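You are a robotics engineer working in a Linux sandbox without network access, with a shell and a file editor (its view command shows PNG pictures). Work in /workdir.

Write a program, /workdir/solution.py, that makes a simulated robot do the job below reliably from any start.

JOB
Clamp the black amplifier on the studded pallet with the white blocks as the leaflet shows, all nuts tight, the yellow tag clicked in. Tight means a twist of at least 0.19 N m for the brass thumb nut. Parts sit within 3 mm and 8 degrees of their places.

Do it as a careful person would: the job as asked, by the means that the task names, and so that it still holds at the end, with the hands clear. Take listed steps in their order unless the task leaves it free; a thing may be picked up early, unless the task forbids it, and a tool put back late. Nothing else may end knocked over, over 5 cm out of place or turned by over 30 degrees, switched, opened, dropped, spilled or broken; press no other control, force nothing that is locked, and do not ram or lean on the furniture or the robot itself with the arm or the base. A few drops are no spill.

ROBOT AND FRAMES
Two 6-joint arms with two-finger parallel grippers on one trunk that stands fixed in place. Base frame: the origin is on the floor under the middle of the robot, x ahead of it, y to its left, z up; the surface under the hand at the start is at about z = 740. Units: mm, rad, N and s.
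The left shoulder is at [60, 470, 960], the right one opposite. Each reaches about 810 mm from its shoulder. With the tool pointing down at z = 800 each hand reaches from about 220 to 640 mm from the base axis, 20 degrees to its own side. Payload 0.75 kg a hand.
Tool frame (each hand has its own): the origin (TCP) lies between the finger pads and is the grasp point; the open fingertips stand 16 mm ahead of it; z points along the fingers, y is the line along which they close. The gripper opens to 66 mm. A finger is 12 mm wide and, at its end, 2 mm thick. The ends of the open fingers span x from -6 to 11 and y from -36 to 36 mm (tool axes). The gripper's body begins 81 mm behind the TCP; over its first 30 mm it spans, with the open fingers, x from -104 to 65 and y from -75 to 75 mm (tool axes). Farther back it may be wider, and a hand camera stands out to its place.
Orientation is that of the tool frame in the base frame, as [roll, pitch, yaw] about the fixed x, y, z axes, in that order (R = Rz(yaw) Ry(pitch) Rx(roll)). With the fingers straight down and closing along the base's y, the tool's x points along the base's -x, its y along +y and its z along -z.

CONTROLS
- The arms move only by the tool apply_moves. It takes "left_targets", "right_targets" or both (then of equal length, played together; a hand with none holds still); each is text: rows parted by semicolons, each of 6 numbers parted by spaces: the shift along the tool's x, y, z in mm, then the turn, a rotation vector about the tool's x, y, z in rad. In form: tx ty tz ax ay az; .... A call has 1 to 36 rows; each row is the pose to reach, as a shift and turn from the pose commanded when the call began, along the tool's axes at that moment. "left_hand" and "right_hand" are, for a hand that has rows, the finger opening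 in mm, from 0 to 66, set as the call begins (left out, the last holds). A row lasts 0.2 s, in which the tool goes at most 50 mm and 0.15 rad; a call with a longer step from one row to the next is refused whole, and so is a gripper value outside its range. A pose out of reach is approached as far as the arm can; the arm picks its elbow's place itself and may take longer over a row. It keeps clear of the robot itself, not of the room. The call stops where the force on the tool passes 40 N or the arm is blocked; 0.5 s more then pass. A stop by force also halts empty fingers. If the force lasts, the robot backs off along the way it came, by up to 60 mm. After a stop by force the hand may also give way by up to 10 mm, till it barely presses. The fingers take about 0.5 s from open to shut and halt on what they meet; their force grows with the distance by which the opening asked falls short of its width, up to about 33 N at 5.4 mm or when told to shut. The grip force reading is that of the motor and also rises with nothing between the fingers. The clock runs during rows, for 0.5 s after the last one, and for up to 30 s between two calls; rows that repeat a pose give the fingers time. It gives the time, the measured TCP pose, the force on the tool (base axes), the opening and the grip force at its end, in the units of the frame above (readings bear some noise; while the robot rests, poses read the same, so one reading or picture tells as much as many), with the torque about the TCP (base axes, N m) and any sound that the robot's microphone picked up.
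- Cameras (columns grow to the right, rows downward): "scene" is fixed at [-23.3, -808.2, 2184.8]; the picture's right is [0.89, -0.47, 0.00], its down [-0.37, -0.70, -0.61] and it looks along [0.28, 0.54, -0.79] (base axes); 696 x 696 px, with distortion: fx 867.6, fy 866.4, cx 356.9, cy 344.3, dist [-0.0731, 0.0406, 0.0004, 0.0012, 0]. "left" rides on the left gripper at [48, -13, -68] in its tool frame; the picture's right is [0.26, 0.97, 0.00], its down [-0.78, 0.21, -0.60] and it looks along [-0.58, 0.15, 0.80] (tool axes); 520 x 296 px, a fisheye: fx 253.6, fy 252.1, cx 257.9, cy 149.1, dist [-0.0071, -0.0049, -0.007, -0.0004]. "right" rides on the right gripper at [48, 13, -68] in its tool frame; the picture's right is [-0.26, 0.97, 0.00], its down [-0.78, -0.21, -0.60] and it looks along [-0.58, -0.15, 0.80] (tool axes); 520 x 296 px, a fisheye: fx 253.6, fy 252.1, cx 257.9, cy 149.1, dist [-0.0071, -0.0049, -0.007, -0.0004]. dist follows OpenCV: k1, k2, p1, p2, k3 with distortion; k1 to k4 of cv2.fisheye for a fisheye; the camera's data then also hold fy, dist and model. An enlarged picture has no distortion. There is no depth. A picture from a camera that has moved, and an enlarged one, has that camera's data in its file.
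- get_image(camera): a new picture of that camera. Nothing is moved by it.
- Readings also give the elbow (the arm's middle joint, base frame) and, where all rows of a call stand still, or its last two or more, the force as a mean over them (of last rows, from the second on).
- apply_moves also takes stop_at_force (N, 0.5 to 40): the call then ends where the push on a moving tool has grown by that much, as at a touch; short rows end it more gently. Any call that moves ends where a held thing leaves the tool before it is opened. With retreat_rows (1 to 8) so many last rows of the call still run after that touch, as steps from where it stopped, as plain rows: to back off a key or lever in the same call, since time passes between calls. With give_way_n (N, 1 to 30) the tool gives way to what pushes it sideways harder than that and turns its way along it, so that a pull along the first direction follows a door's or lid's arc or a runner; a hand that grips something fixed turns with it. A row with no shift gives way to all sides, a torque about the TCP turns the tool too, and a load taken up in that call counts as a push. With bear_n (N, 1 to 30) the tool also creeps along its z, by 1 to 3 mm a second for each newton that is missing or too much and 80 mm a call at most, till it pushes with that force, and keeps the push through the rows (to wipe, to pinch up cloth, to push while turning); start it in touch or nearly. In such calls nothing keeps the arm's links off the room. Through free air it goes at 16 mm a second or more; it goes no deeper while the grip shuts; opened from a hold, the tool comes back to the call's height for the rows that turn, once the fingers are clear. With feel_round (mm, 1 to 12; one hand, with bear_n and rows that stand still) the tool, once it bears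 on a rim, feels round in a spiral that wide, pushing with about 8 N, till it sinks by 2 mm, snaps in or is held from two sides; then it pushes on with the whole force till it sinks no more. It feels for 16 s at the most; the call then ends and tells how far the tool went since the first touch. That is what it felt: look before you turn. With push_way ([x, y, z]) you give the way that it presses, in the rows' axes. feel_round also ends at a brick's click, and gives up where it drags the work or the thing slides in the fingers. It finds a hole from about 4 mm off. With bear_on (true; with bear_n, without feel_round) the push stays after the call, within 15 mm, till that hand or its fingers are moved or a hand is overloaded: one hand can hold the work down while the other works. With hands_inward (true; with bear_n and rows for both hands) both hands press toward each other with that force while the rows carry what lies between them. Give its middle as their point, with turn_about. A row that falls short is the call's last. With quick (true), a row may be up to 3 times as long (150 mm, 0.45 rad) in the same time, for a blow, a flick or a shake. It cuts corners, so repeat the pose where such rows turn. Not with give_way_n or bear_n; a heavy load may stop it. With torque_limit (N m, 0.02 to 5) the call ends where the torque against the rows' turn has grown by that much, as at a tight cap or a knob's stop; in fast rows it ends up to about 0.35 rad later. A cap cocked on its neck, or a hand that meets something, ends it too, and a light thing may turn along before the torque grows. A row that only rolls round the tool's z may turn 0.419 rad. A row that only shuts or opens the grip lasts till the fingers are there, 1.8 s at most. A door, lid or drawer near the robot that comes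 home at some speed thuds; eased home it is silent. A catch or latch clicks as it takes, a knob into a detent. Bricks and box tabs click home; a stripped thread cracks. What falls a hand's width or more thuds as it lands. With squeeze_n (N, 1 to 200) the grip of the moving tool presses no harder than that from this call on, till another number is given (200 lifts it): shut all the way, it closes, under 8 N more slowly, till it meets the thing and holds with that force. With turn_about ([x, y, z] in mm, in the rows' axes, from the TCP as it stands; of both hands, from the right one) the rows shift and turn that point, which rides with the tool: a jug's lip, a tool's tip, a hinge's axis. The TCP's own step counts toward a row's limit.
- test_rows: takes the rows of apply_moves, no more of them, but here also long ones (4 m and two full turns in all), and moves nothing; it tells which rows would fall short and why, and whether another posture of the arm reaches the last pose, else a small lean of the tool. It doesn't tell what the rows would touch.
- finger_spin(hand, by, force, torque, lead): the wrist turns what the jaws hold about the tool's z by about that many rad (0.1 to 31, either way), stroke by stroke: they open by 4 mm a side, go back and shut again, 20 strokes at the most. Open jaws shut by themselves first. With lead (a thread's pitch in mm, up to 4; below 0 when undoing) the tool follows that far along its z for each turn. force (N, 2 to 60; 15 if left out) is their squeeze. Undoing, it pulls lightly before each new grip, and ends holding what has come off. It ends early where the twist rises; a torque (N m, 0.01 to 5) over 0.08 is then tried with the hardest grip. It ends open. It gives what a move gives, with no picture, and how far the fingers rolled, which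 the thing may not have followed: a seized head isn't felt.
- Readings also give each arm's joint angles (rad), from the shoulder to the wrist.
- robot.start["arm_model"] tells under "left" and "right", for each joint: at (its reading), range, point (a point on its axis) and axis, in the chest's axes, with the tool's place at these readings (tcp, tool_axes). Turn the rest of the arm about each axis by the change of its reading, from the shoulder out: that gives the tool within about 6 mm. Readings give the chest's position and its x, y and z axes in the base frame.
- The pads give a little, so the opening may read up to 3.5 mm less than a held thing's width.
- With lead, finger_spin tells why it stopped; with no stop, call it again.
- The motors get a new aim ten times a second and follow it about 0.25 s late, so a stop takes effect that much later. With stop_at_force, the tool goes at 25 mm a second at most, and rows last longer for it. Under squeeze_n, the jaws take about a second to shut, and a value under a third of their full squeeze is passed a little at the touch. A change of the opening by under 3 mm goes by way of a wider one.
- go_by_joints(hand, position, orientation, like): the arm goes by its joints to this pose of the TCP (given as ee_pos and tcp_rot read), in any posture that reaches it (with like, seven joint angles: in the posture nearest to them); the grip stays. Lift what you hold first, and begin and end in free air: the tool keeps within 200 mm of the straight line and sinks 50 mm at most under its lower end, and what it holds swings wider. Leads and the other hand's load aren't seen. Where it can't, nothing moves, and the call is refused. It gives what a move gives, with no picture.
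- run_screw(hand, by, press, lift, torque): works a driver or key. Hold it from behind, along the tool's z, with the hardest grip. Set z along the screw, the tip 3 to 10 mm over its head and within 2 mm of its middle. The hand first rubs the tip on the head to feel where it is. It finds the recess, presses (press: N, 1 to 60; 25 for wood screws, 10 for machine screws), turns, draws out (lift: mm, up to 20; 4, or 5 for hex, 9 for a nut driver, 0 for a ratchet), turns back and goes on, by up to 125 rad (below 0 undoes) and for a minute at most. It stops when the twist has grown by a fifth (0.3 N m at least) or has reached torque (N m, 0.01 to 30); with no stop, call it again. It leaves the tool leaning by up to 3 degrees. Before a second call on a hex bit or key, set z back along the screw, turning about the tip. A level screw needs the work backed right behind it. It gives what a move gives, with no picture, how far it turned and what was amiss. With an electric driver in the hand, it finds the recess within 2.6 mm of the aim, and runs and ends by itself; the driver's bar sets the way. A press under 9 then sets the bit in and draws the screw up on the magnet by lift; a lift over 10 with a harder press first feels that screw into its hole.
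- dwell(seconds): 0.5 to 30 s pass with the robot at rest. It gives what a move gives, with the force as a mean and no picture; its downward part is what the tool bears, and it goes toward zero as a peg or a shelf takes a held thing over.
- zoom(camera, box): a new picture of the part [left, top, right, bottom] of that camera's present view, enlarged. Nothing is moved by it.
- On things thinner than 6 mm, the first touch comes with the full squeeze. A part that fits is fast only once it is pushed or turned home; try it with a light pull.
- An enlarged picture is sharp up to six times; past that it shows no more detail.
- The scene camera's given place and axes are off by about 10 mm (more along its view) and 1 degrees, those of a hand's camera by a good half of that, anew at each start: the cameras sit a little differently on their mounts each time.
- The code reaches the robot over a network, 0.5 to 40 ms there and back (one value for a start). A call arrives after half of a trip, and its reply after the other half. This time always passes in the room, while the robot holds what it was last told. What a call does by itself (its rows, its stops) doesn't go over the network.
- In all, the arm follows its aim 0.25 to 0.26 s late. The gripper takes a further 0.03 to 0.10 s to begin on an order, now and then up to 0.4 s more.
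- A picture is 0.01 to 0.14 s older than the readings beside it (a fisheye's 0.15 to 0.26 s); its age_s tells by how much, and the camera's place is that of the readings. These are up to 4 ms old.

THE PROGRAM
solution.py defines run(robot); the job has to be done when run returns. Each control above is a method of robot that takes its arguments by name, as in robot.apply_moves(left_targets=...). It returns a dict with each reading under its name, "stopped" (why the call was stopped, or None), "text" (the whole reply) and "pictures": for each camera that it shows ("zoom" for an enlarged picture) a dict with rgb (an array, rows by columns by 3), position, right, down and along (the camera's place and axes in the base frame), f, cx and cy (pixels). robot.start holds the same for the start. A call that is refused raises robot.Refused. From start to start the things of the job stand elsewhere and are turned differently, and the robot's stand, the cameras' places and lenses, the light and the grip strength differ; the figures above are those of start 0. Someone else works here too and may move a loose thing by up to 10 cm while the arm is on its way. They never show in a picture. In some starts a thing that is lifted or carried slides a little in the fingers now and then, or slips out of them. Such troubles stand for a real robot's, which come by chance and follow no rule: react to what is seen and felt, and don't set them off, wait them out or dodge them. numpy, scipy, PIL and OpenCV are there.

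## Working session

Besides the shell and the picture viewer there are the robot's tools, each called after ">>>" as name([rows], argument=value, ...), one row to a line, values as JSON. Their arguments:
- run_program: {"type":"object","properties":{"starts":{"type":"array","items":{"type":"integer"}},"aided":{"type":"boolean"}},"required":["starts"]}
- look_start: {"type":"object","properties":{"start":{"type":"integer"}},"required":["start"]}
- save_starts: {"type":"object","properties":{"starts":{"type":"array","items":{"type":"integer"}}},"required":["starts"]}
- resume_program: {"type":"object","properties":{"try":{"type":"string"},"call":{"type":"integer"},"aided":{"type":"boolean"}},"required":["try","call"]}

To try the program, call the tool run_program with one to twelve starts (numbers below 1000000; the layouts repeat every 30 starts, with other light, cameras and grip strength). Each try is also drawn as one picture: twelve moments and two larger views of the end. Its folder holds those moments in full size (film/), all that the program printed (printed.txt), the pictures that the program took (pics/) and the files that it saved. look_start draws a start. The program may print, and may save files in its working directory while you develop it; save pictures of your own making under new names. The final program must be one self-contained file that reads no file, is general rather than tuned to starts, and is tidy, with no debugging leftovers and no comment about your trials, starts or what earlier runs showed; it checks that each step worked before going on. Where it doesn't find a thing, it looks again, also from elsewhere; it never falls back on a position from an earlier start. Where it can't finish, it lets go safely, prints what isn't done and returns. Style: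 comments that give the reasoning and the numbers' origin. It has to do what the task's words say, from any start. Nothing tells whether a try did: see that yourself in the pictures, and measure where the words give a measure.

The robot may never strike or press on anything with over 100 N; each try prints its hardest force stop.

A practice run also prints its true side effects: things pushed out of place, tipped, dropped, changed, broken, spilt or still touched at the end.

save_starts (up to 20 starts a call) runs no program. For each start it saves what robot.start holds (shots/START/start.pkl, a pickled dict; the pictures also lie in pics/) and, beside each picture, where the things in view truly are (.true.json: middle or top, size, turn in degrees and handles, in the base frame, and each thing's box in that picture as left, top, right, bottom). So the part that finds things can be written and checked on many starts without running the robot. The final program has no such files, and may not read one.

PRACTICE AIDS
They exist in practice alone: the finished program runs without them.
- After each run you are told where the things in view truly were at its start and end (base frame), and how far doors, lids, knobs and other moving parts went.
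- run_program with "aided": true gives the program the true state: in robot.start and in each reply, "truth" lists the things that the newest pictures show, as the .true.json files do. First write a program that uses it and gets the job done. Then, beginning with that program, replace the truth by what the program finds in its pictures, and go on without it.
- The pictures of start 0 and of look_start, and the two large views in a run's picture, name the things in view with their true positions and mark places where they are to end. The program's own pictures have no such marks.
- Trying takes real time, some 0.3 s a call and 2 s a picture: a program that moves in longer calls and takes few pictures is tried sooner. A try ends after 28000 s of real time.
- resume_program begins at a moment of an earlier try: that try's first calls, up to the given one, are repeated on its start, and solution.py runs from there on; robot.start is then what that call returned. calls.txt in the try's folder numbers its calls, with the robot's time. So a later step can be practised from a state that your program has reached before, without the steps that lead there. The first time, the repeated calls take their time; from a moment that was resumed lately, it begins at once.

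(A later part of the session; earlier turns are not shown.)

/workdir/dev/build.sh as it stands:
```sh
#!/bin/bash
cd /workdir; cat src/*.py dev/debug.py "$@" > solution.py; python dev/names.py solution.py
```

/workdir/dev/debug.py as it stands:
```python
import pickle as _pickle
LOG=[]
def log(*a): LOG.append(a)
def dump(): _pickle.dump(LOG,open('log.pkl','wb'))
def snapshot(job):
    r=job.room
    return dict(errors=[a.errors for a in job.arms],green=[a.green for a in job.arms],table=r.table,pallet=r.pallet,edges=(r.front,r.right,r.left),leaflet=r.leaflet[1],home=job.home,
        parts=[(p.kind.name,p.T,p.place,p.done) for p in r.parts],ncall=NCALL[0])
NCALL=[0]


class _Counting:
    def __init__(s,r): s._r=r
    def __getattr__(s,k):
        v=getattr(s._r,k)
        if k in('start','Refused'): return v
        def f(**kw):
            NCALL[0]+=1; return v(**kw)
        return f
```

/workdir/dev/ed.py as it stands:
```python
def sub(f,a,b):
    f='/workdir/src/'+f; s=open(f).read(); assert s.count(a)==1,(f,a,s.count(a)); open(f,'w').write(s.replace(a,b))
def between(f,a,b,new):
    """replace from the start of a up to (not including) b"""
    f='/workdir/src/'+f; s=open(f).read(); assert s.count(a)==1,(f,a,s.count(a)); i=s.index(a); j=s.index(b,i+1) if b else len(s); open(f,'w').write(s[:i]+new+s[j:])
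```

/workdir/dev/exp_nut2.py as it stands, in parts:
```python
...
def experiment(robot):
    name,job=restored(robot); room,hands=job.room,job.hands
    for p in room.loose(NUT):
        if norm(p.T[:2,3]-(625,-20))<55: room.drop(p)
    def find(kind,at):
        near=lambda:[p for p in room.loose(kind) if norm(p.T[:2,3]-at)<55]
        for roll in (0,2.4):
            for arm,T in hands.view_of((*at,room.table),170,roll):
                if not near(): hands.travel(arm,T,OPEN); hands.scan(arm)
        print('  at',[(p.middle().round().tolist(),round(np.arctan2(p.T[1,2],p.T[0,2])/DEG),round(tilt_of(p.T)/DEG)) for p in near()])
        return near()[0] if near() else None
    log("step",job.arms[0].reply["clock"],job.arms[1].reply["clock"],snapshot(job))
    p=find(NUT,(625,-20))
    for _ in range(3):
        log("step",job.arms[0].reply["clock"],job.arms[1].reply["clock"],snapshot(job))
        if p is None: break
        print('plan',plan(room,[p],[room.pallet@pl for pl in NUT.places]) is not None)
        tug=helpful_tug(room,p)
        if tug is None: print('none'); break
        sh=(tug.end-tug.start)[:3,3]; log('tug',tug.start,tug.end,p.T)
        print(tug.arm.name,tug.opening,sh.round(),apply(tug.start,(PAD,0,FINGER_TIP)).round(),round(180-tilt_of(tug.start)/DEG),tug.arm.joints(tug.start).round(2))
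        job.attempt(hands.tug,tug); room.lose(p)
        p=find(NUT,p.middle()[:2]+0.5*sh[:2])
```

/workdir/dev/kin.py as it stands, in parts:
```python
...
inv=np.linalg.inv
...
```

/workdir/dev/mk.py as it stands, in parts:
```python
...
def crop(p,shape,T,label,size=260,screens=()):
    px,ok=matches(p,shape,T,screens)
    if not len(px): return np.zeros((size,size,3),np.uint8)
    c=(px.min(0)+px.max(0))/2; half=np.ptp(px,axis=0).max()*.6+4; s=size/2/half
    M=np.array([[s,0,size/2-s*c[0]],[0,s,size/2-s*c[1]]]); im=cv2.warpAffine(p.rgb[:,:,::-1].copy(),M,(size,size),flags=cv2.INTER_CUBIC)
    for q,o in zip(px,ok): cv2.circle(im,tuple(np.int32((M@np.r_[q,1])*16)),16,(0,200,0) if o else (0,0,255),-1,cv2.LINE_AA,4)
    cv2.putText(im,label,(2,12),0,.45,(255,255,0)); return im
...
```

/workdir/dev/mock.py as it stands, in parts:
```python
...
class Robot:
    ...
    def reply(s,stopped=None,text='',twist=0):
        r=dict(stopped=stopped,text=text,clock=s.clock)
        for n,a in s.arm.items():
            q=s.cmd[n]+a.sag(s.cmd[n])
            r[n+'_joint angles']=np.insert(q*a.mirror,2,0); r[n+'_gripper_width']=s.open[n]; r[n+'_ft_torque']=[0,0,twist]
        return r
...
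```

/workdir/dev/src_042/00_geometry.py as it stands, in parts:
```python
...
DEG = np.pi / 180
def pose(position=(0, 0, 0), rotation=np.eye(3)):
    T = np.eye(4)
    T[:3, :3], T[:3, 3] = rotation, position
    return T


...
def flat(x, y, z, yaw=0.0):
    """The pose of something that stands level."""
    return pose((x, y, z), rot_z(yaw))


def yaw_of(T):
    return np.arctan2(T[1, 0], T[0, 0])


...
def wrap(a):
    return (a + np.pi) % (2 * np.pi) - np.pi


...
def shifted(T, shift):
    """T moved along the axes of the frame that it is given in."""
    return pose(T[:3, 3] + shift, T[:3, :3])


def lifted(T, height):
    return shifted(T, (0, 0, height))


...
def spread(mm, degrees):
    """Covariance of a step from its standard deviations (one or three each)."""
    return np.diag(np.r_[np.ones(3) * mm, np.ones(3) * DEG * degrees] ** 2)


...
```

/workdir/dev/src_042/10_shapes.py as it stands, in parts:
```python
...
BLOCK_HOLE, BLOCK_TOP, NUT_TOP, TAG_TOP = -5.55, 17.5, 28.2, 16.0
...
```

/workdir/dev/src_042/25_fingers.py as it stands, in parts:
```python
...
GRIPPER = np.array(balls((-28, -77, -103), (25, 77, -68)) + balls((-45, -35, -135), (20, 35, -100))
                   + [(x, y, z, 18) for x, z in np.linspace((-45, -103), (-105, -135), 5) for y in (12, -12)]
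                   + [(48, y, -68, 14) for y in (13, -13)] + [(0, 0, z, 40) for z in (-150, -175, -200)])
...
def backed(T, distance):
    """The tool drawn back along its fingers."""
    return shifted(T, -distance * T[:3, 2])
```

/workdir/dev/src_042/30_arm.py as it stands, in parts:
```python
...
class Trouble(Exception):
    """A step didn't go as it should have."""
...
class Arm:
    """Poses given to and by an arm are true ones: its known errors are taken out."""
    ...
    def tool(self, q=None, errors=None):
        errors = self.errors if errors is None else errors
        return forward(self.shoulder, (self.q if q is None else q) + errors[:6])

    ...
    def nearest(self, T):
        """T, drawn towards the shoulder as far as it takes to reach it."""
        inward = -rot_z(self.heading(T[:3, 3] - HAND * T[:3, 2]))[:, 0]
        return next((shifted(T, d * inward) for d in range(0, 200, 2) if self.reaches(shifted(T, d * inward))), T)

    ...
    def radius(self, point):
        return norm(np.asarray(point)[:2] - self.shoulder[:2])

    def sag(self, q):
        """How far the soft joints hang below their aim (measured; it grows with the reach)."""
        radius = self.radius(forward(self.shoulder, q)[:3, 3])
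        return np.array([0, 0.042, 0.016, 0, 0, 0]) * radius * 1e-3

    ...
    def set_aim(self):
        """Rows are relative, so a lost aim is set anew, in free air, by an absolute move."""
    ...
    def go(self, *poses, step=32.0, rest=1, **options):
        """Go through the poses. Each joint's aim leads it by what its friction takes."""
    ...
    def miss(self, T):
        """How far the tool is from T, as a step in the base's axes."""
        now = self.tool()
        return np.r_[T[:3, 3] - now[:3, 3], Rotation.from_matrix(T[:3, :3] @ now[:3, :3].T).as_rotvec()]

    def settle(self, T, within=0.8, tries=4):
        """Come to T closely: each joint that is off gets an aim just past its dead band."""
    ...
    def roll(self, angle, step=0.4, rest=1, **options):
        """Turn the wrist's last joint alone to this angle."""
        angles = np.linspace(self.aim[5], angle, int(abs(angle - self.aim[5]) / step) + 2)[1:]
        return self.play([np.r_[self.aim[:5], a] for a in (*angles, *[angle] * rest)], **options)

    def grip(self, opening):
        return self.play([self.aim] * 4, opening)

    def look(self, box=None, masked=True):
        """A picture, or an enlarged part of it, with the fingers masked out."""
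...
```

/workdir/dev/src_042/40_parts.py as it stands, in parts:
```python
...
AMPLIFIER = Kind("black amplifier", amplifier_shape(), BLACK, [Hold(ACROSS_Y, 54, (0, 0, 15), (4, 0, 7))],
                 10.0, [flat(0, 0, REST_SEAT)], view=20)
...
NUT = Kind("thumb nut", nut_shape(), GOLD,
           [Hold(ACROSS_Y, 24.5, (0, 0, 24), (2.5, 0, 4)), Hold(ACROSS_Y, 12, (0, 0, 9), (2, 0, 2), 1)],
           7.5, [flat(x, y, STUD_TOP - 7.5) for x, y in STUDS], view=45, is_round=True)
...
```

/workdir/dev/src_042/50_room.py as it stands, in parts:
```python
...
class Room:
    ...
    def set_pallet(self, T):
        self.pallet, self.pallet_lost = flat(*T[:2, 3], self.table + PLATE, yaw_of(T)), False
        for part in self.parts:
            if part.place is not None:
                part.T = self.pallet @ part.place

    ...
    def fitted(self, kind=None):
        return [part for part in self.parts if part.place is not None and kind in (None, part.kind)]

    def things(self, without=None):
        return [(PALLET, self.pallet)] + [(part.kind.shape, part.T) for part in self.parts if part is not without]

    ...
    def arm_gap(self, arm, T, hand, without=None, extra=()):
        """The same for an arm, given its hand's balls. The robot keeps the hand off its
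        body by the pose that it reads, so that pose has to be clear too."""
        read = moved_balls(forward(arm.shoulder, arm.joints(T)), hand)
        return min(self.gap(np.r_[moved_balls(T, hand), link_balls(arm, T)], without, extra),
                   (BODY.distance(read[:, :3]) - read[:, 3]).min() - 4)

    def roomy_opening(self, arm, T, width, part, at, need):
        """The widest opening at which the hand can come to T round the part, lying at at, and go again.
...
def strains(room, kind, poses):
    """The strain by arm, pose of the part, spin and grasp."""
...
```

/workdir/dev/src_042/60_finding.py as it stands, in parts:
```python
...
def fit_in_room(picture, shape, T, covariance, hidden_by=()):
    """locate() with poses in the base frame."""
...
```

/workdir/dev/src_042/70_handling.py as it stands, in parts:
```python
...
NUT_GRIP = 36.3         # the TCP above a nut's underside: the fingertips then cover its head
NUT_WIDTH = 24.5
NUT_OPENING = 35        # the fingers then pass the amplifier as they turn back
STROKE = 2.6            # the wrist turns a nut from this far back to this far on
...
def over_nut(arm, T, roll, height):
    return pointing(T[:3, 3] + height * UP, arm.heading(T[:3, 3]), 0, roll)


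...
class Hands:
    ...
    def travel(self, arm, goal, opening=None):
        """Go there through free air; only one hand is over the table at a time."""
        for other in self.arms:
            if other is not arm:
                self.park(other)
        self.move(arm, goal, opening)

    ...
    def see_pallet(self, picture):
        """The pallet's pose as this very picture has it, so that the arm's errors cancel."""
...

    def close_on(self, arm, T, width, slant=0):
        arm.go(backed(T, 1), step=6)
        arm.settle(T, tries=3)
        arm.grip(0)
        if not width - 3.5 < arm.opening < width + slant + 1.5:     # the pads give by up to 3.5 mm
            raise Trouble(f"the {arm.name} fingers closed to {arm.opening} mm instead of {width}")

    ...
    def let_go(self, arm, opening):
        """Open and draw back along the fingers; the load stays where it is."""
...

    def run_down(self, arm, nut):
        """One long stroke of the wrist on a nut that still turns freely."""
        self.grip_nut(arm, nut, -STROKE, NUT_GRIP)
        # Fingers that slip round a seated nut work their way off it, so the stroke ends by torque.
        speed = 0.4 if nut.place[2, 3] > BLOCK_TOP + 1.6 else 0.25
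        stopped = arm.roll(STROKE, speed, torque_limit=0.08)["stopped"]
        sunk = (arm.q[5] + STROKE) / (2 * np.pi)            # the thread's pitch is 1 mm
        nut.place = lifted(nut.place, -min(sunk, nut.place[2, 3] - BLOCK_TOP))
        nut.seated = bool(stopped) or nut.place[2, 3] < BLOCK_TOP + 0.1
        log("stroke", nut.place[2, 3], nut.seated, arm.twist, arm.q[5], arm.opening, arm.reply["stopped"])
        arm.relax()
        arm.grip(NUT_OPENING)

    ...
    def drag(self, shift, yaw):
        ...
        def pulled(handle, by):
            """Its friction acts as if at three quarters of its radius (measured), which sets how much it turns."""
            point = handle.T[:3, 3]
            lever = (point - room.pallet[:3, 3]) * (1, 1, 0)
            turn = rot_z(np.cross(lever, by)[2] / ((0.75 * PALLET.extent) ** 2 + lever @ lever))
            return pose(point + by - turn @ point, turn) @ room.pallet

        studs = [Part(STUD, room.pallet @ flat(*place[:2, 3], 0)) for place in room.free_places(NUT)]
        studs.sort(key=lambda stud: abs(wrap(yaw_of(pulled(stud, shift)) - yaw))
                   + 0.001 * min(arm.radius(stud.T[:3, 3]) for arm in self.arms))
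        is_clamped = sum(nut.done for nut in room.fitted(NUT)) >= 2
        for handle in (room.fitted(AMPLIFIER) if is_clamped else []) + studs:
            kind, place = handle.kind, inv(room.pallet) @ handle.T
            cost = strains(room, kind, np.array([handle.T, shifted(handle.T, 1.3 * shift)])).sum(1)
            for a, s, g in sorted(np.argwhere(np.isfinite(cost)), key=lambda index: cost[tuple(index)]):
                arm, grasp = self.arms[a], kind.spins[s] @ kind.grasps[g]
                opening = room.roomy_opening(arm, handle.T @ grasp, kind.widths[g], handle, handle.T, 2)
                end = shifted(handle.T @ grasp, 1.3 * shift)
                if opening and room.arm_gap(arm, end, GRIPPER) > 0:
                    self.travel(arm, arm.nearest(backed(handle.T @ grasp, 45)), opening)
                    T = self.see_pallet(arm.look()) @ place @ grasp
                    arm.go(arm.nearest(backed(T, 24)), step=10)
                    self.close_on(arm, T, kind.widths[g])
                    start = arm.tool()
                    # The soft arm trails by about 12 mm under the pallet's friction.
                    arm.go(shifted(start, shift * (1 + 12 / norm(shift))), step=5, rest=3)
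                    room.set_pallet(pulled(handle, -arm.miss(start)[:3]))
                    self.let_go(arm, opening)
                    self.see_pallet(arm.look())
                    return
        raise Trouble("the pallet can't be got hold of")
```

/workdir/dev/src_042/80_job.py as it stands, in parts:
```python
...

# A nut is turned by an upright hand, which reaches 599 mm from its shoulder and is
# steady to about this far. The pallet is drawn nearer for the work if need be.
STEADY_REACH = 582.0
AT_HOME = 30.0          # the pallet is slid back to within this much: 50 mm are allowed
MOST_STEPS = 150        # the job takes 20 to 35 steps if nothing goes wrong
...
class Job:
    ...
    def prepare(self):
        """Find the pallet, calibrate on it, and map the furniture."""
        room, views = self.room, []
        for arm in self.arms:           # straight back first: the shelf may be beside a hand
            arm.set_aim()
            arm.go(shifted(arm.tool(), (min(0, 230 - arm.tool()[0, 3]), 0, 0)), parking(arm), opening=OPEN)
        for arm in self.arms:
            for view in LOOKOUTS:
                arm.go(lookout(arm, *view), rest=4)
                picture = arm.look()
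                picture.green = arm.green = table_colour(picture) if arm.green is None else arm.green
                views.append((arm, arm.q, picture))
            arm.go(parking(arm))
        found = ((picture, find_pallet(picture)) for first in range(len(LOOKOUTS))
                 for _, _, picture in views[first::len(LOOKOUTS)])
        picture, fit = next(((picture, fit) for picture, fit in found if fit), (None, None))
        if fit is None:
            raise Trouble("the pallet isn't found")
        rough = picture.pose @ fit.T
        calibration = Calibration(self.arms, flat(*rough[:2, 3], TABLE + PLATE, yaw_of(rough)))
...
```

```bash
cd /workdir/runs/044_start262; ls pics | grep png | tail -40 | tr '\n' ' '; echo; grep -v apply_moves calls.txt | sed -n '/^7[4-9]/,$p' | tr '\n' ';' | cut -c1-2000; echo; sed -n 740,786p calls.txt | tr '\n' ';'; cat pics/799*json 2>/dev/null | head -40
```

```text
635_right.png 645_right.png 650_left.png 660_left.png 671_left.png 678_left.png 686_left.png 693_left.png 703_left.png 713_left.png 722_left.png 735_right.png 737_right.png 746_right.png 759_right.png 764_left.png 775_left.png 783_left.png 791_left.png 799_left.png 810_left.png 821_left.png 833_right.png 845_right.png 847_right.png 860_right.png 864_left.png 886_left.png 894_left.png 902_left.png 914_left.png 927_left.png 930_left.png 939_left.png 960_left.png 962_left.png 974_left.png 976_left.png 986_left.png 988_left.png 
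74 161.5 s get_image;75 161.6 s zoom;76 164.2 s zoom;78 171.3 s get_image;79 171.3 s zoom;81 175.1 s get_image;82 175.2 s zoom;83 175.7 s zoom;85 180.0 s get_image;86 180.1 s zoom;87 182.0 s zoom;90 192.5 s get_image;91 192.6 s zoom;92 193.2 s zoom;93 194.3 s zoom;94 196.6 s zoom;95 198.8 s zoom;97 202.7 s get_image;98 202.8 s zoom;101 213.1 s get_image;104 216.3 s get_image;112 229.8 s get_image;120 239.5 s get_image;122 243.7 s get_image;134 261.0 s get_image;137 272.8 s get_image;139 274.8 s get_image;145 287.1 s get_image;152 296.0 s get_image;154 301.2 s get_image;165 316.2 s get_image;167 319.9 s get_image;179 335.8 s get_image;182 348.0 s get_image;184 350.1 s get_image;191 365.0 s get_image;203 379.9 s get_image;205 385.4 s get_image;207 389.6 s get_image;208 389.6 s zoom;210 396.5 s get_image;212 398.5 s get_image;219 412.8 s get_image;228 424.6 s get_image;231 434.5 s get_image;233 436.5 s get_image;239 447.2 s get_image;251 462.4 s get_image;254 475.9 s get_image;256 477.9 s get_image;262 489.0 s get_image;274 504.5 s get_image;276 509.8 s get_image;279 512.9 s get_image;285 524.5 s get_image;293 535.9 s get_image;296 549.5 s get_image;298 551.5 s get_image;304 565.4 s get_image;317 582.4 s get_image;320 594.9 s get_image;323 598.0 s get_image;329 608.5 s get_image;338 619.1 s get_image;341 629.9 s get_image;344 633.0 s get_image;352 647.7 s get_image;364 663.6 s get_image;367 676.3 s get_image;369 678.1 s get_image;374 686.7 s get_image;382 696.9 s get_image;385 704.9 s get_image;394 720.0 s get_image;403 736.6 s get_image;411 749.7 s get_image;418 761.6 s get_image;428 778.9 s get_image;435 791.3 s get_image;445 807.4 s get_image;454 819.9 s go_by_joints;456 821.4 s get_image;468 837.8 s get_image;471 840.9 s get_image;478 851.3 s get_image;489 870.2 s get_image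;490 871.0 s go_by_joints;493 879.3 s get_image;501 892.9 s get_image;511 908.4 s get_image;519 921.4 s get_image;527 934.6 s get_image;537 952.1 s get_image;544 964.0 s get_image;551 975.8 s get

740 1307.9 s apply_moves;741 1309.0 s apply_moves;742 1310.1 s apply_moves;743 1311.2 s apply_moves;744 1312.7 s apply_moves;745 1314.2 s apply_moves;746 1315.2 s apply_moves;747 1316.7 s apply_moves;748 1317.4 s go_by_joints;749 1319.5 s apply_moves;750 1319.5 s get_image;751 1321.5 s apply_moves;752 1322.7 s apply_moves;753 1324.2 s apply_moves;754 1325.1 s apply_moves;755 1326.6 s apply_moves;756 1327.7 s apply_moves;757 1329.6 s apply_moves;758 1337.0 s apply_moves;759 1339.7 s apply_moves;760 1339.7 s get_image;761 1341.9 s apply_moves;762 1343.0 s apply_moves;763 1344.1 s apply_moves;764 1345.4 s apply_moves;765 1346.9 s apply_moves;766 1349.2 s apply_moves;767 1351.3 s apply_moves;768 1352.4 s apply_moves;769 1354.3 s apply_moves;770 1360.1 s apply_moves;771 1365.4 s apply_moves;772 1365.4 s get_image;773 1366.8 s apply_moves;774 1368.5 s apply_moves;775 1369.6 s apply_moves;776 1370.7 s apply_moves;777 1371.8 s apply_moves;778 1373.3 s apply_moves;779 1376.6 s apply_moves;780 1377.5 s apply_moves;781 1379.1 s apply_moves;782 1380.2 s apply_moves;783 1381.9 s apply_moves;784 1381.9 s get_image;785 1384.3 s apply_moves;786 1384.3 s get_image;{"position": [450.9, -9.2, 880.4], "right": [-0.9135, -0.4066, -0.011], "down": [-0.3326, 0.7312, 0.5955], "along": [-0.234, 0.5477, -0.8032], "f": 253.6, "cx": 257.9, "cy": 149.1, "fy": 252.1, "dist": [-0.0071, -0.0049, -0.007, -0.0004], "model": "fisheye", "age_s": 0.249}
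```

```bash
cd /workdir/runs/044_start262; cat > /tmp/d.py <<'E'
import glob,re,os
pics=sorted((int(os.path.basename(f).split('_')[0]),os.path.basename(f)) for f in glob.glob('pics/*.png'))
pics=[p for p in pics if p[0]>0]
calls=[l.split() for l in open('calls.txt')]
g=[c for c in calls if c[-1] in('get_image','zoom')]
print(len(pics),len(g),len(calls))
for p,c in list(zip(pics,g))[-32:]: print(p[1],c[:2],end=' | ')
E
python /tmp/d.py
```

```text
175 175 987
783_left.png ['723', '1275.0'] | 791_left.png ['731', '1291.5'] | 799_left.png ['739', '1306.9'] | 810_left.png ['750', '1319.5'] | 821_left.png ['760', '1339.7'] | 833_right.png ['772', '1365.4'] | 845_right.png ['784', '1381.9'] | 847_right.png ['786', '1384.3'] | 860_right.png ['798', '1400.0'] | 864_left.png ['802', '1416.0'] | 886_left.png ['824', '1439.2'] | 894_left.png ['832', '1455.5'] | 902_left.png ['840', '1471.7'] | 914_left.png ['851', '1487.9'] | 927_left.png ['864', '1510.5'] | 930_left.png ['867', '1513.6'] | 939_left.png ['876', '1531.8'] | 960_left.png ['896', '1557.4'] | 962_left.png ['898', '1562.1'] | 974_left.png ['910', '1579.0'] | 976_left.png ['912', '1581.6'] | 986_left.png ['922', '1596.0'] | 988_left.png ['924', '1598.4'] | 1000_left.png ['936', '1615.0'] | 1002_left.png ['938', '1618.6'] | 1014_left.png ['949', '1634.4'] | 1016_left.png ['951', '1636.8'] | 1026_left.png ['961', '1652.5'] | 1028_left.png ['963', '1654.9'] | 1038_left.png ['973', '1669.2'] | 1040_left.png ['975', '1672.0'] | 1051_left.png ['986', '1687.8'] | 
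```

```bash
cd /workdir; cat > dev/exp_shove.py <<'E'


def run(robot):
    np.set_printoptions(precision=1, suppress=True, linewidth=200)
    arm = Arm(robot, "left", [])
    arm.green = np.array([80., 120, 90])
    arm.aim = arm.q - arm.sag(arm.q)
    arm.aim_known = True
    def tell(name, reply):
        print(name, "tcp", np.array(reply["left_ee_pos"]), "r %.0f" % arm.radius(reply["left_ee_pos"]), "q", np.round(arm.q, 3).tolist(), "w", arm.opening,
              "F", reply["left_wrist_force"], "M", reply["left_ft_torque"], "stopped", reply["stopped"])
        print("    ", reply["text"][:160].replace("\n", " | "))
        r = robot.get_image(camera="left")
        for t in r.get("truth", []):
            if "pallet" in str(t)[:60]: print("     ", str(t)[:170])
    tell("start", robot.start)
    tell("roll", arm.roll(STROKE, 0.25, torque_limit=0.08))
    tell("relax", arm.go(arm.tool()))
    tell("open", arm.grip(NUT_OPENING))
    arm.set_aim()
    tell("aim", arm.grip(NUT_OPENING))
    tell("rollback", arm.roll(-0.6, rest=3))
E
./dev/build.sh dev/exp_shove.py
```

```text
(no output)
```

>>> resume_program(try="044_start262", call=744, aided=true)

```text
start 262: the program ran to its end; ended at 1321 s after 12 calls; force stops 0; side effects: amp nut1 is still touched; picture: runs/045_start262/film.png
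truly, at the start (base frame, mm): studded pallet middle [488.0, 32.0, 762.0], turned -178.0 degrees; blue rest middle [324.0, 368.0, 749.0], turned 127.0 degrees; blue rest middle [370.0, 279.0, 749.0], turned -38.0 degrees; black amplifier middle [533.0, 269.0, 754.0], turned -152.0 degrees; white clamp block middle [297.0, -150.0, 749.0], turned -76.0 degrees; white clamp block middle [332.0, -213.0, 749.0], turned -42.0 degrees; white clamp block middle [431.0, -184.0, 749.0], turned -90.0 degrees; white clamp block middle [304.0, -44.0, 749.0], turned -86.0 degrees; brass thumb nut middle [439.0, -243.0, 754.0], turned -98.0 degrees; brass thumb nut middle [572.0, -149.0, 754.0], turned -107.0 degrees; brass thumb nut middle [364.0, -270.0, 754.0], turned -2.0 degrees; brass thumb nut middle [489.0, -210.0, 754.0], turned -21.0 degrees; yellow code tag middle [679.0, 272.0, 748.0], turned 136.0 degrees
truly, at the end (base frame, mm): studded pallet middle [388.0, -13.0, 762.0], turned -179.0 degrees; blue rest middle [463.0, -11.0, 761.0], turned 1.0 degrees; blue rest middle [327.0, -13.0, 761.0], turned -179.0 degrees; black amplifier middle [395.0, -13.0, 775.0], turned -179.0 degrees; white clamp block middle [353.0, -57.0, 761.0], turned 1.0 degrees; white clamp block middle [437.0, -56.0, 761.0], turned 1.0 degrees; white clamp block middle [437.0, 32.0, 761.0], turned -179.0 degrees; white clamp block middle [352.0, 31.0, 761.0], turned -179.0 degrees; brass thumb nut middle [354.0, -62.0, 784.0], turned -86.0 degrees; brass thumb nut middle [437.0, 37.0, 787.0], turned 167.0 degrees; brass thumb nut middle [353.0, 36.0, 784.0], turned 55.0 degrees; brass thumb nut middle [438.0, -61.0, 784.0], turned -23.0 degrees; yellow code tag middle [679.0, 272.0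, 748.0], turned 136.0 degrees; leaflet middle [809.0, -56.0, 873.0], turned -84.0 degrees
ilt': 0, 'foot_top_z': [740.0, 784.0]}
roll tcp [424.2  25.1 815.2] r 575 q [-0.887, 0.951, 0.857, 0.003, 1.309, -1.609] w 0.0 F [-0.1, -0.3, -0.8] M [-0.06, -0.04, -0.04] stopped stopped in row 5 (left hand): the held thing left the tool; the commanded pose is now the measured one
     clock: 1315.2 | left_ee_pos: [424.2, 25.1, 815.2] | left_tcp_rot: [-3.119, 0.003, -2.419] | left_wrist_force: [-0.1, -0.3, -0.8] | left_ft_torque: [-0.06, -0.04, -0.04]
      {'name': 'studded pallet', 'centre': [387.0, -12.0, 762.0], 'size': [294.0, 274.0, 44.0], 'yaw': -179.0, 'tilt': 0, 'foot_top_z': [740.0, 784.0]}
relax tcp [423.8  25.5 816. ] r 574 q [-0.887, 0.951, 0.855, 0.005, 1.316, -1.613] w 0.0 F [-1.4, 1.8, -1.9] M [-0.02, -0.04, 0.01] stopped None
     clock: 1316.1 | left_ee_pos: [423.8, 25.5, 816.0] | left_tcp_rot: [-3.122, 0.003, -2.415] | left_wrist_force: [-1.4, 1.8, -1.9] | left_ft_torque: [-0.02, -0.04, 0.01] | l
      {'name': 'studded pallet', 'centre': [387.0, -12.0, 762.0], 'size': [294.0, 274.0, 44.0], 'yaw': -179.0, 'tilt': 0, 'foot_top_z': [740.0, 784.0]}
open tcp [424.7  24.3 816.1] r 576 q [-0.887, 0.951, 0.855, 0.003, 1.309, -1.613] w 34.9 F [2.0, -3.8, -1.2] M [0.01, -0.01, 0.0] stopped None
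     clock: 1317.7 | left_ee_pos: [424.7, 24.3, 816.1] | left_tcp_rot: [-3.116, 0.003, -2.416] | left_wrist_force: [2.0, -3.8, -1.2] | left_mean force: [3.06, -3.78, -1.79] | 
      {'name': 'studded pallet', 'centre': [387.0, -12.0, 762.0], 'size': [294.0, 274.0, 44.0], 'yaw': -179.0, 'tilt': 0, 'foot_top_z': [740.0, 784.0]}
aim tcp [423.9  24.5 815.2] r 575 q [-0.887, 0.951, 0.857, 0.002, 1.309, -1.609] w 34.9 F [-0.7, -1.6, 0.5] M [0.03, -0.03, 0.02] stopped None
     clock: 1319.7 | left_ee_pos: [423.9, 24.5, 815.2] | left_tcp_rot: [-3.117, 0.002, -2.419] | left_wrist_force: [-0.7, -1.6, 0.5] | left_mean force: [-0.36, 0.08, 0.8] | le
      {'name': 'studded pallet', 'centre': [387.0, -12.0, 762.0], 'size': [294.0, 274.0, 44.0], 'yaw': -179.0, 'tilt': 0, 'foot_top_z': [740.0, 784.0]}
rollback tcp [417.4  24.6 813.5] r 571 q [-0.894, 0.951, 0.862, -0.005, 1.323, -0.611] w 35.8 F [-1.6, -1.0, 6.5] M [0.19, 0.12, 0.23] stopped None
     clock: 1321.4 | left_ee_pos: [417.4, 24.6, 813.5] | left_tcp_rot: [-3.134, 0.002, 2.862] | left_wrist_force: [-1.6, -1.0, 6.5] | left_mean force: [-3.95, 2.06, 5.73] | le
      {'name': 'studded pallet', 'centre': [388.0, -13.0, 762.0], 'size': [294.0, 274.0, 44.0], 'yaw': -179.0, 'tilt': 0, 'foot_top_z': [740.0, 784.0]}
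```

```bash
cd /workdir; cp dev/final_042.py solution.py; head -4 runs/045_start262/printed.txt | cut -c1-400; ls runs/045_start262/pics | tail -12 | tr '\n' ' '; cat > /tmp/d.py <<'E'
from PIL import Image
import glob
fs=['runs/044_start262/pics/799_left.png']+sorted(glob.glob('runs/045_start262/pics/*_left.png'))[-5:]
print(fs)
ims=[Image.open(f).convert('RGB').crop((130,30,400,296)).resize((405,399)) for f in fs]
W=Image.new('RGB',(405*3,399*2))
for i,m in enumerate(ims): W.paste(m,(405*(i%3),399*(i//3)))
W.save('/tmp/shove.png')
E
python /tmp/d.py
```

```text
start tcp [431.8  31.  815. ] r 575 q [-0.869, 0.955, 0.852, 0.005, 1.311, -2.611] w 21.4 F [4.6, -6.1, 0.4] M [0.06, 0.06, -0.02] stopped None
     clock: 1312.7 | left_ee_pos: [431.8, 31.0, 815.0] | left_tcp_rot: [-3.126, -0.017, -1.399] | left_wrist_force: [4.6, -6.1, 0.4] | left_mean force: [3.12, -4.02, -0.48] | 
      {'name': 'studded pallet', 'centre': [384.0, -12.0, 762.0], 'size': [294.0, 274.0, 44.0], 'yaw': -178.0, 'tilt': 0, 'foot_top_z': [740.0, 784.0]}
roll tcp [424.2  25.1 815.2] r 575 q [-0.887, 0.951, 0.857, 0.003, 1.309, -1.609] w 0.0 F [-0.1, -0.3, -0.8] M [-0.06, -0.04, -0.04] stopped stopped in row 5 (left hand): the held thing left the tool; the commanded pose is now the measured one
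806_left.json 806_left.png 808_left.json 808_left.png 810_left.json 810_left.png 812_left.json 812_left.png 815_left.json 815_left.png 817_left.json 817_left.png ['runs/044_start262/pics/799_left.png', 'runs/045_start262/pics/808_left.png', 'runs/045_start262/pics/810_left.png', 'runs/045_start262/pics/812_left.png', 'runs/045_start262/pics/815_left.png', 'runs/045_start262/pics/817_left.png']
```

View /tmp/shove.png

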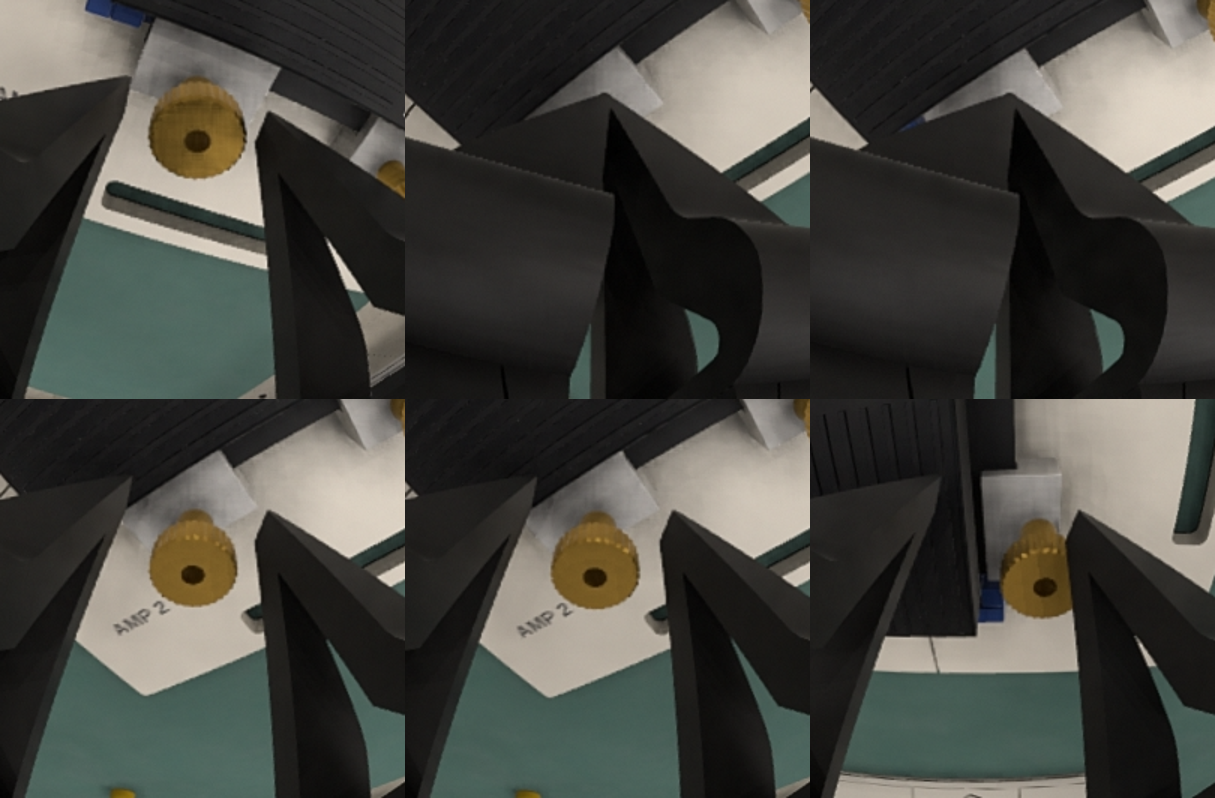

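```bash
cd /workdir
grep -n "log(" src/70_handling.py src/80_job.py | cut -c1-170; cat dev/ed.py; sed -n 1,60p dev/mock.py | cut -c1-200; wc -l dev/mock.py dev/sim.py
```

```text
src/70_handling.py:73:        log("note", "load", round(best.share, 2), (step_of(arm.tool() @ arm.hold) * 0 + step_of(inv(arm.hold) @ inv(arm.tool()) @ best.T) / [1, 1, 1
src/70_handling.py:215:            log("note", "tug", arm.miss(start).round(1), arm.opening)
src/70_handling.py:217:            log("note", "tugged", arm.miss(shifted(tug.end, off)).round(1), arm.opening)
src/70_handling.py:297:        log("lower", kind.name, "entry", height(), arm.miss(goal))
src/70_handling.py:300:            log("lower", kind.name, "pressed", height(), arm.miss(goal))
src/70_handling.py:303:            log("lower", kind.name, "felt", height(), arm.miss(goal))
src/70_handling.py:308:            log("lower", kind.name, "home", height(), arm.miss(goal))
src/70_handling.py:311:            log("lower", kind.name, "cam", height(), arm.miss(goal))
src/70_handling.py:314:            log("lower", kind.name, "felt home", height(), arm.miss(goal))
src/70_handling.py:317:            log("lower", kind.name, "pressed home", height(), arm.miss(goal))
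src/70_handling.py:364:            log("fitted", part.kind.name, step_of(inv(seat) @ fit.T), fit.share)
src/70_handling.py:388:                log("note", "click", force, self.snapped(), arm.miss(T)[:3].round(1).tolist())
src/70_handling.py:406:        log("note", "nut", round(fit.share, 2), (inv(T) @ fit.T)[:3, 3].round(1).tolist())
src/70_handling.py:419:        log("stroke", nut.place[2, 3], nut.seated, arm.twist, arm.q[5], arm.opening, arm.reply["stopped"])
src/70_handling.py:435:            log("wrench", arm.twist, arm.aim[5] - arm.q[5], arm.q[5])
src/70_handling.py:438:        log("stroke", nut.place[2, 3], nut.seated, arm.twist, arm.q[5], arm.opening, None)
src/80_job.py:51:        log("cal", calibration.x, (calibration.residuals(calibration.x) ** 2).sum(), len(calibration.views))
src/80_job.py:113:        log("move", move.part.kind.name, move.arm.name, move.part.T, move.grasp, move.target, move.is_last, move.openings)
src/80_job.py:155:                log("note", "lost", arm.load.kind.name, arm.tool()[:3, 3].round())
src/80_job.py:169:            log("trouble", str(trouble))
src/80_job.py:184:            if self.home is not None: log("step", self.arms[0].reply["clock"], self.arms[1].reply["clock"], snapshot(self))
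def sub(f,a,b):
    f='/workdir/src/'+f; s=open(f).read(); assert s.count(a)==1,(f,a,s.count(a)); open(f,'w').write(s.replace(a,b))
def between(f,a,b,new):
    """replace from the start of a up to (not including) b"""
    f='/workdir/src/'+f; s=open(f).read(); assert s.count(a)==1,(f,a,s.count(a)); i=s.index(a); j=s.index(b,i+1) if b else len(s); open(f,'w').write(s[:i]+new+s[j:])
# the real Hands and Job code on a kinematic robot with perfect sight
from lay import *
import debug,traceback
FEET={10:(709,-9,1),11:(727,78,3),12:(652,-3,-1),13:(700,-99,0),16:(703,105,-6),22:(712,-69,6),9:(697,39,1),14:(709,-180,-5)}
G=globals()
class Robot:
    class Refused(Exception): pass
    def __init__(s,room,seed):
        s.room=room; s.clock=0; s.cmd={}; s.open={'left':66,'right':66}; s.width=0; s.turn=0; s.notes=[]; s.snap=False; s.worst=99; s.calls=0
        s.arm={a.name:a for a in room.arms}; rng=np.random.default_rng(seed)
        for a in room.arms:
            a.robot=s; a.errors[:6]=rng.normal(0,1.5*DEG,6); a.q=a.joints(parking(a)); a.aim=a.q-a.sag(a.q); s.cmd[a.name]=a.aim.copy(); a.opening=66
    def reply(s,stopped=None,text='',twist=0):
        r=dict(stopped=stopped,text=text,clock=s.clock)
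        for n,a in s.arm.items():
            q=s.cmd[n]+a.sag(s.cmd[n])
            r[n+'_joint angles']=np.insert(q*a.mirror,2,0); r[n+'_gripper_width']=s.open[n]; r[n+'_ft_torque']=[0,0,twist]
        return r
    def go_by_joints(s,hand,position,orientation,like):
        s.cmd[hand]=np.delete(like,2)*s.arm[hand].mirror; s.clock+=2; return s.reply()
    def apply_moves(s,**k):
        n='left' if 'left_targets' in k else 'right'; a=s.arm[n]; s.calls+=1
        rows=np.array([[float(v) for v in r.split()] for r in k[n+'_targets'].split(';')]); assert 1<=len(rows)<=36
        T0=forward(a.shoulder,s.cmd[n]); prev=np.eye(4); text=''; stopped=None; twist=0
        if n+'_hand' in k: s.open[n]=max(k[n+'_hand'],s.width) if k[n+'_hand']<1 else k[n+'_hand']
        for r in rows:
            M=motion(r); st=step_of(inv(prev)@M); prev=M
            only=norm(st[:5])<0.02
            if norm(st[:3])>50 or norm(st[3:])>(0.419 if only else 0.15): raise s.Refused(f'step {st}')
            q=inverse(a.shoulder,T0@M); before=s.cmd[n]
            if norm(forward(a.shoulder,q)-T0@M)>0.5: text='out of reach'; s.notes.append('OUT')
            if abs(q-before).max()>0.6: s.notes.append(f'JUMP{abs(q-before).argmax()}')
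            s.cmd[n]=q; s.clock+=0.2
            if only and s.open[n]<25 and a.load is None and s.width>20:
                s.turn+=q[5]-before[5]; twist=0.09+0.63*max(0,s.turn-6.9*2*np.pi)
                if 'torque_limit' in k and twist>0.17: stopped='torque'; s.turn=6.9*2*np.pi+0.05; break
            if s.free:
                hand=hand_balls(round(s.open[n])); T=a.tool(q+a.sag(q))
                g=s.room.arm_gap(a,T,hand)
                if g<-2.5: s.notes.append(f'gap{g:.0f}')
        s.clock+=0.6
        if s.snap: text='heard: snap'; s.snap=False
        return s.reply(stopped,text,twist)
    free=False
class F: pass
def fit_fake(picture,shape,T,*a):
    f=F(); f.T=T; f.good=f.sure=True; f.share=1; return f
import lib
lib.fit_in_room=fit_fake
def look(s,*a,**k): s.robot.clock+=1; return None
Arm.look=look
Hands.see_load=lambda s,arm,p:True
Hands.see_pallet=lambda s,p:s.room.pallet
Hands.see_parts=lambda s,arm,p:{x:x.T for x in s.room.loose()}
def search(s): raise SystemExit
Hands.search=search
_close=Hands.close_on
def close_on(s,arm,T,width,slant=0):
    arm.robot.width=width-0.5+0.6*slant; _close(s,arm,T,width,slant)
Hands.close_on=close_on
 107 dev/mock.py
  29 dev/sim.py
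 136 total
```

```bash
cd /workdir/dev; cat > /tmp/e.py <<'E'
from ed import *
f='70_handling.py'
sub(f,'''NUT_WIDTH = 24.5
''','''NUT_CLEAR = NUT_GRIP + 16       # and here they pass 8 mm above it
NUT_REACH = 596.0       # an upright hand reaches 599 mm from its shoulder, less its joints' errors
NUT_WIDTH = 24.5
''')
between(f,'''        picture = arm.look()
        T = self.see_pallet(picture) @ nut.place
''','''    def run_down(''','''        for _ in range(3):
            picture = arm.look()
            seat = self.see_pallet(picture) @ nut.place
            if arm.radius(seat[:3, 3]) > NUT_REACH:
                break
            fit = fit_in_room(picture, NUT.shape, seat, spread((0.7, 0.7, 0.7), 0.3), self.room.things(nut))
            log("note", "nut", round(fit.share, 2), (inv(seat) @ fit.T)[:3, 3].round(1).tolist())
            T = over_nut(arm, fit.T if fit.good else seat, roll, height) @ pose((-ahead, 0, 0))
            log("note", "nutmiss", arm.miss(T)[:3].round(1).tolist())
            if norm(arm.miss(T)[:2]) < 8:
                return self.close_on(arm, T, NUT_WIDTH - 1, 1, is_narrow=True)
            above = arm.nearest(lifted(T, NUT_CLEAR - height))          # or a finger would land on the nut
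            arm.go(lifted(arm.tool(), arm.miss(above)[2]), above, step=8, rest=4)
        raise Trouble("the hand doesn't get over a nut")

''')
sub(f,'''        nut.seated = bool(stopped) or nut.place[2, 3] < BLOCK_TOP + 0.1
''','''        nut.seated = bool(stopped) or nut.place[2, 3] < BLOCK_TOP + 0.1         # wrench() will tell if it isn't
''')
sub(f,'''        arm.grip(NUT_OPENING)

    def wrench''','''        arm.grip(NUT_OPENING)
        if stopped:     # the fingers may have slid off the nut, and would then hit it as they turn back
            arm.go(arm.nearest(lifted(arm.tool(), NUT_CLEAR - NUT_GRIP)), step=8, rest=3)

    def wrench''')
sub(f,'''    def close_on(self, arm, T, width, slant=0):
        arm.go(backed(T, 1), step=6)
        arm.settle(T, tries=3)
''','''    def close_on(self, arm, T, width, slant=0, is_narrow=False):
        """is_narrow: the part is held near the pads' edge, so the hand may be 2 mm off at most."""
        arm.go(backed(T, 1), step=6)
        arm.settle(T, tries=3)
        if is_narrow and norm(arm.miss(T)[:2]) > 2:
            arm.settle(T, 1.5, 3)
        log("note", "closing", is_narrow, arm.miss(T)[:3].round(1).tolist())
''')
between(f,'''        for handle in (room.fitted(AMPLIFIER) if is_clamped''','''        raise Trouble("the pallet can't''','''        for handle in (room.fitted(AMPLIFIER) if is_clamped else []) + studs:
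            kind, place = handle.kind, inv(room.pallet) @ handle.T
            # The amplifier also lets the hand steer, by as much as see_pallet() can follow if it doesn't take.
            steer = np.clip(wrap(yaw - yaw_of(room.pallet)), -6 * DEG, 6 * DEG) * (kind is AMPLIFIER)
            turned = handle.T @ flat(0, 0, 0, steer)
            cost = strains(room, kind, np.array([handle.T, shifted(turned, 1.3 * shift)])).sum(1)
            for a, s, g in sorted(np.argwhere(np.isfinite(cost)), key=lambda index: cost[tuple(index)]):
                arm, grasp = self.arms[a], kind.spins[s] @ kind.grasps[g]
                opening = room.roomy_opening(arm, handle.T @ grasp, kind.widths[g], handle, handle.T, 2)
                if opening and room.arm_gap(arm, shifted(turned @ grasp, 1.3 * shift), GRIPPER) > 0:
                    self.travel(arm, arm.nearest(backed(handle.T @ grasp, 45)), opening)
                    T = self.see_pallet(arm.look()) @ place @ grasp
                    arm.go(arm.nearest(backed(T, 24)), step=10)
                    self.close_on(arm, T, kind.widths[g])
                    start = arm.tool()
                    # The soft arm trails by about 12 mm under the pallet's friction.
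                    arm.go(shifted(turned @ inv(handle.T) @ start, shift * (1 + 12 / norm(shift))), step=5, rest=3)
                    before = room.pallet
                    room.set_pallet(pulled(handle, -arm.miss(start)[:3]) @ flat(0, 0, 0, steer / 2))
                    self.let_go(arm, opening)
                    self.see_pallet(arm.look())
                    log("note", "drag", kind.name, shift.round().tolist(), (room.pallet - before)[:2, 3].round().tolist(), "steer", round(steer / DEG, 1), "turned", round(wrap(yaw_of(room.pallet) - yaw_of(before)) / DEG, 1), "off", round(wrap(yaw_of(room.pallet) - yaw) / DEG, 1))
                    return
''')
sub('80_job.py','''# A nut is turned by an upright hand, which reaches 599 mm from its shoulder and is
# steady to about this far. The pallet is drawn nearer for the work if need be.
STEADY_REACH = 582.0
''','''# A nut is turned by an upright hand, which is steady only while its elbow is a little
# bent. The pallet is drawn nearer for the work if need be.
STEADY_REACH = NUT_REACH - 14
''')
E
PYTHONPATH=. python /tmp/e.py; sed -i 's/^def close_on(s,arm,T,width,slant=0):/def close_on(s,arm,T,width,slant=0,**k):/; s/_close(s,arm,T,width,slant)/_close(s,arm,T,width,slant,**k)/' mock.py; cat exp_audit.py | head -30; cat main.py 2>/dev/null | head -20; grep -n "def run" -A6 ../src/80_job.py | tail -12; cat showlog.py | head -40; grep -n "reply" ../src/30_arm.py | head
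```

```text
def run(robot):
    job=Job(robot); job.run(); room,hands=job.room,job.hands
    w=[];cur=[]
    for l in LOG:
        if l[0]=='wrench': cur.append(l[1])
        elif l[0]=='stroke' and cur: w.append(max(cur)); cur=[]
    print('job strokes',w); LOG.clear()
    for nut in room.fitted(NUT):
        arm=min(job.arms,key=lambda arm: arm.radius(nut.middle()))
        along=wrap(2*(arm.heading(nut.T[:3,3])-yaw_of(room.pallet))+np.pi)/2
        T=over_nut(arm,nut.T,along-0.4,NUT_GRIP+12)
        if not arm.reaches(T): print('out of reach'); continue
        hands.travel(arm,T,NUT_OPENING)
        def truth():
            t=robot.get_image(camera=arm.name)["truth"]; P=nut.T[:2,3]
            n=min((x for x in t if 'nut' in x['name']),key=lambda x:norm(np.array(x['centre'][:2])-P)); p=[x for x in t if 'pallet' in x['name']][0]
            return n['yaw']-p['yaw']
        air=[]
        for i in range(5): arm.roll(arm.aim[5]+0.07,rest=0); air.append(arm.twist)
        y0=truth(); out=[]
        for level in (0.27,0.33,0.42):
            hands.grip_nut(arm,nut,along-0.4,NUT_GRIP-14.5,2); tw=0
            for i in range(40):
                arm.roll(arm.aim[5]+(0.03 if tw<level-0.06 else 0.012),rest=0); tw=max(tw,arm.twist)
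                if tw>=level: break
            arm.relax(); arm.grip(NUT_OPENING); arm.go(lifted(arm.tool(),25),step=8,rest=3)
            out.append(f'read {tw:.2f} -> turned {(truth()-y0+180)%360-180:.0f} deg')
        print(arm.name,'air',air,'|','; '.join(out))
_run=run
def run(robot):
    try: _run(_Counting(robot))
    finally: dump()
180:    def run(self):
181-        troubles = collections.Counter()                    # by how much was left to do
182-        for _ in range(MOST_STEPS):
183-            self.move = None
184-            if self.home is not None: log("step", self.arms[0].reply["clock"], self.arms[1].reply["clock"], snapshot(self))
185-            if max(arm.reply["clock"] for arm in self.arms) > 4000: break
186-            more = self.attempt(self.prepare if self.home is None else self.step)
--
200:def run(robot):
201-    Job(robot).run()
import sys,glob; sys.path.insert(0,'/workdir/dev')
from kin import *
np.set_printoptions(suppress=True,linewidth=200)
d=sorted(glob.glob('/workdir/runs/*'))[-1]; log,pics,pal=pickle.load(open(d+'/log.pkl','rb'))
E={}
for l in log:
    if 'target' in l: E.setdefault(l['tag'],[]).append((l['T']-l['target'])[:3,3])
for k,v in E.items(): v=np.array(v); print(k,'rms',np.sqrt((v**2).mean(0)).round(2),'median xy',np.median(np.hypot(v[:,0],v[:,1])).round(2))
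print([l['r']['stopped'] for l in log if l['r']['stopped']])
65:    def read(self, reply):
66:        log("reply", setattr(self, "reply", reply))
67:        self.q = np.delete(reply[self.name + "_joint angles"], 2) * self.mirror
68:        self.opening = reply[self.name + "_gripper_width"]
69:        self.twist = reply[self.name + "_ft_torque"][2]
70:        return self.listen(reply)
72:    def listen(self, reply):
73:        self.sounds += re.findall("snap|click|pop", reply["text"])
74:        return reply
124:            reply = self.read(self.robot.apply_moves(**arguments))
```

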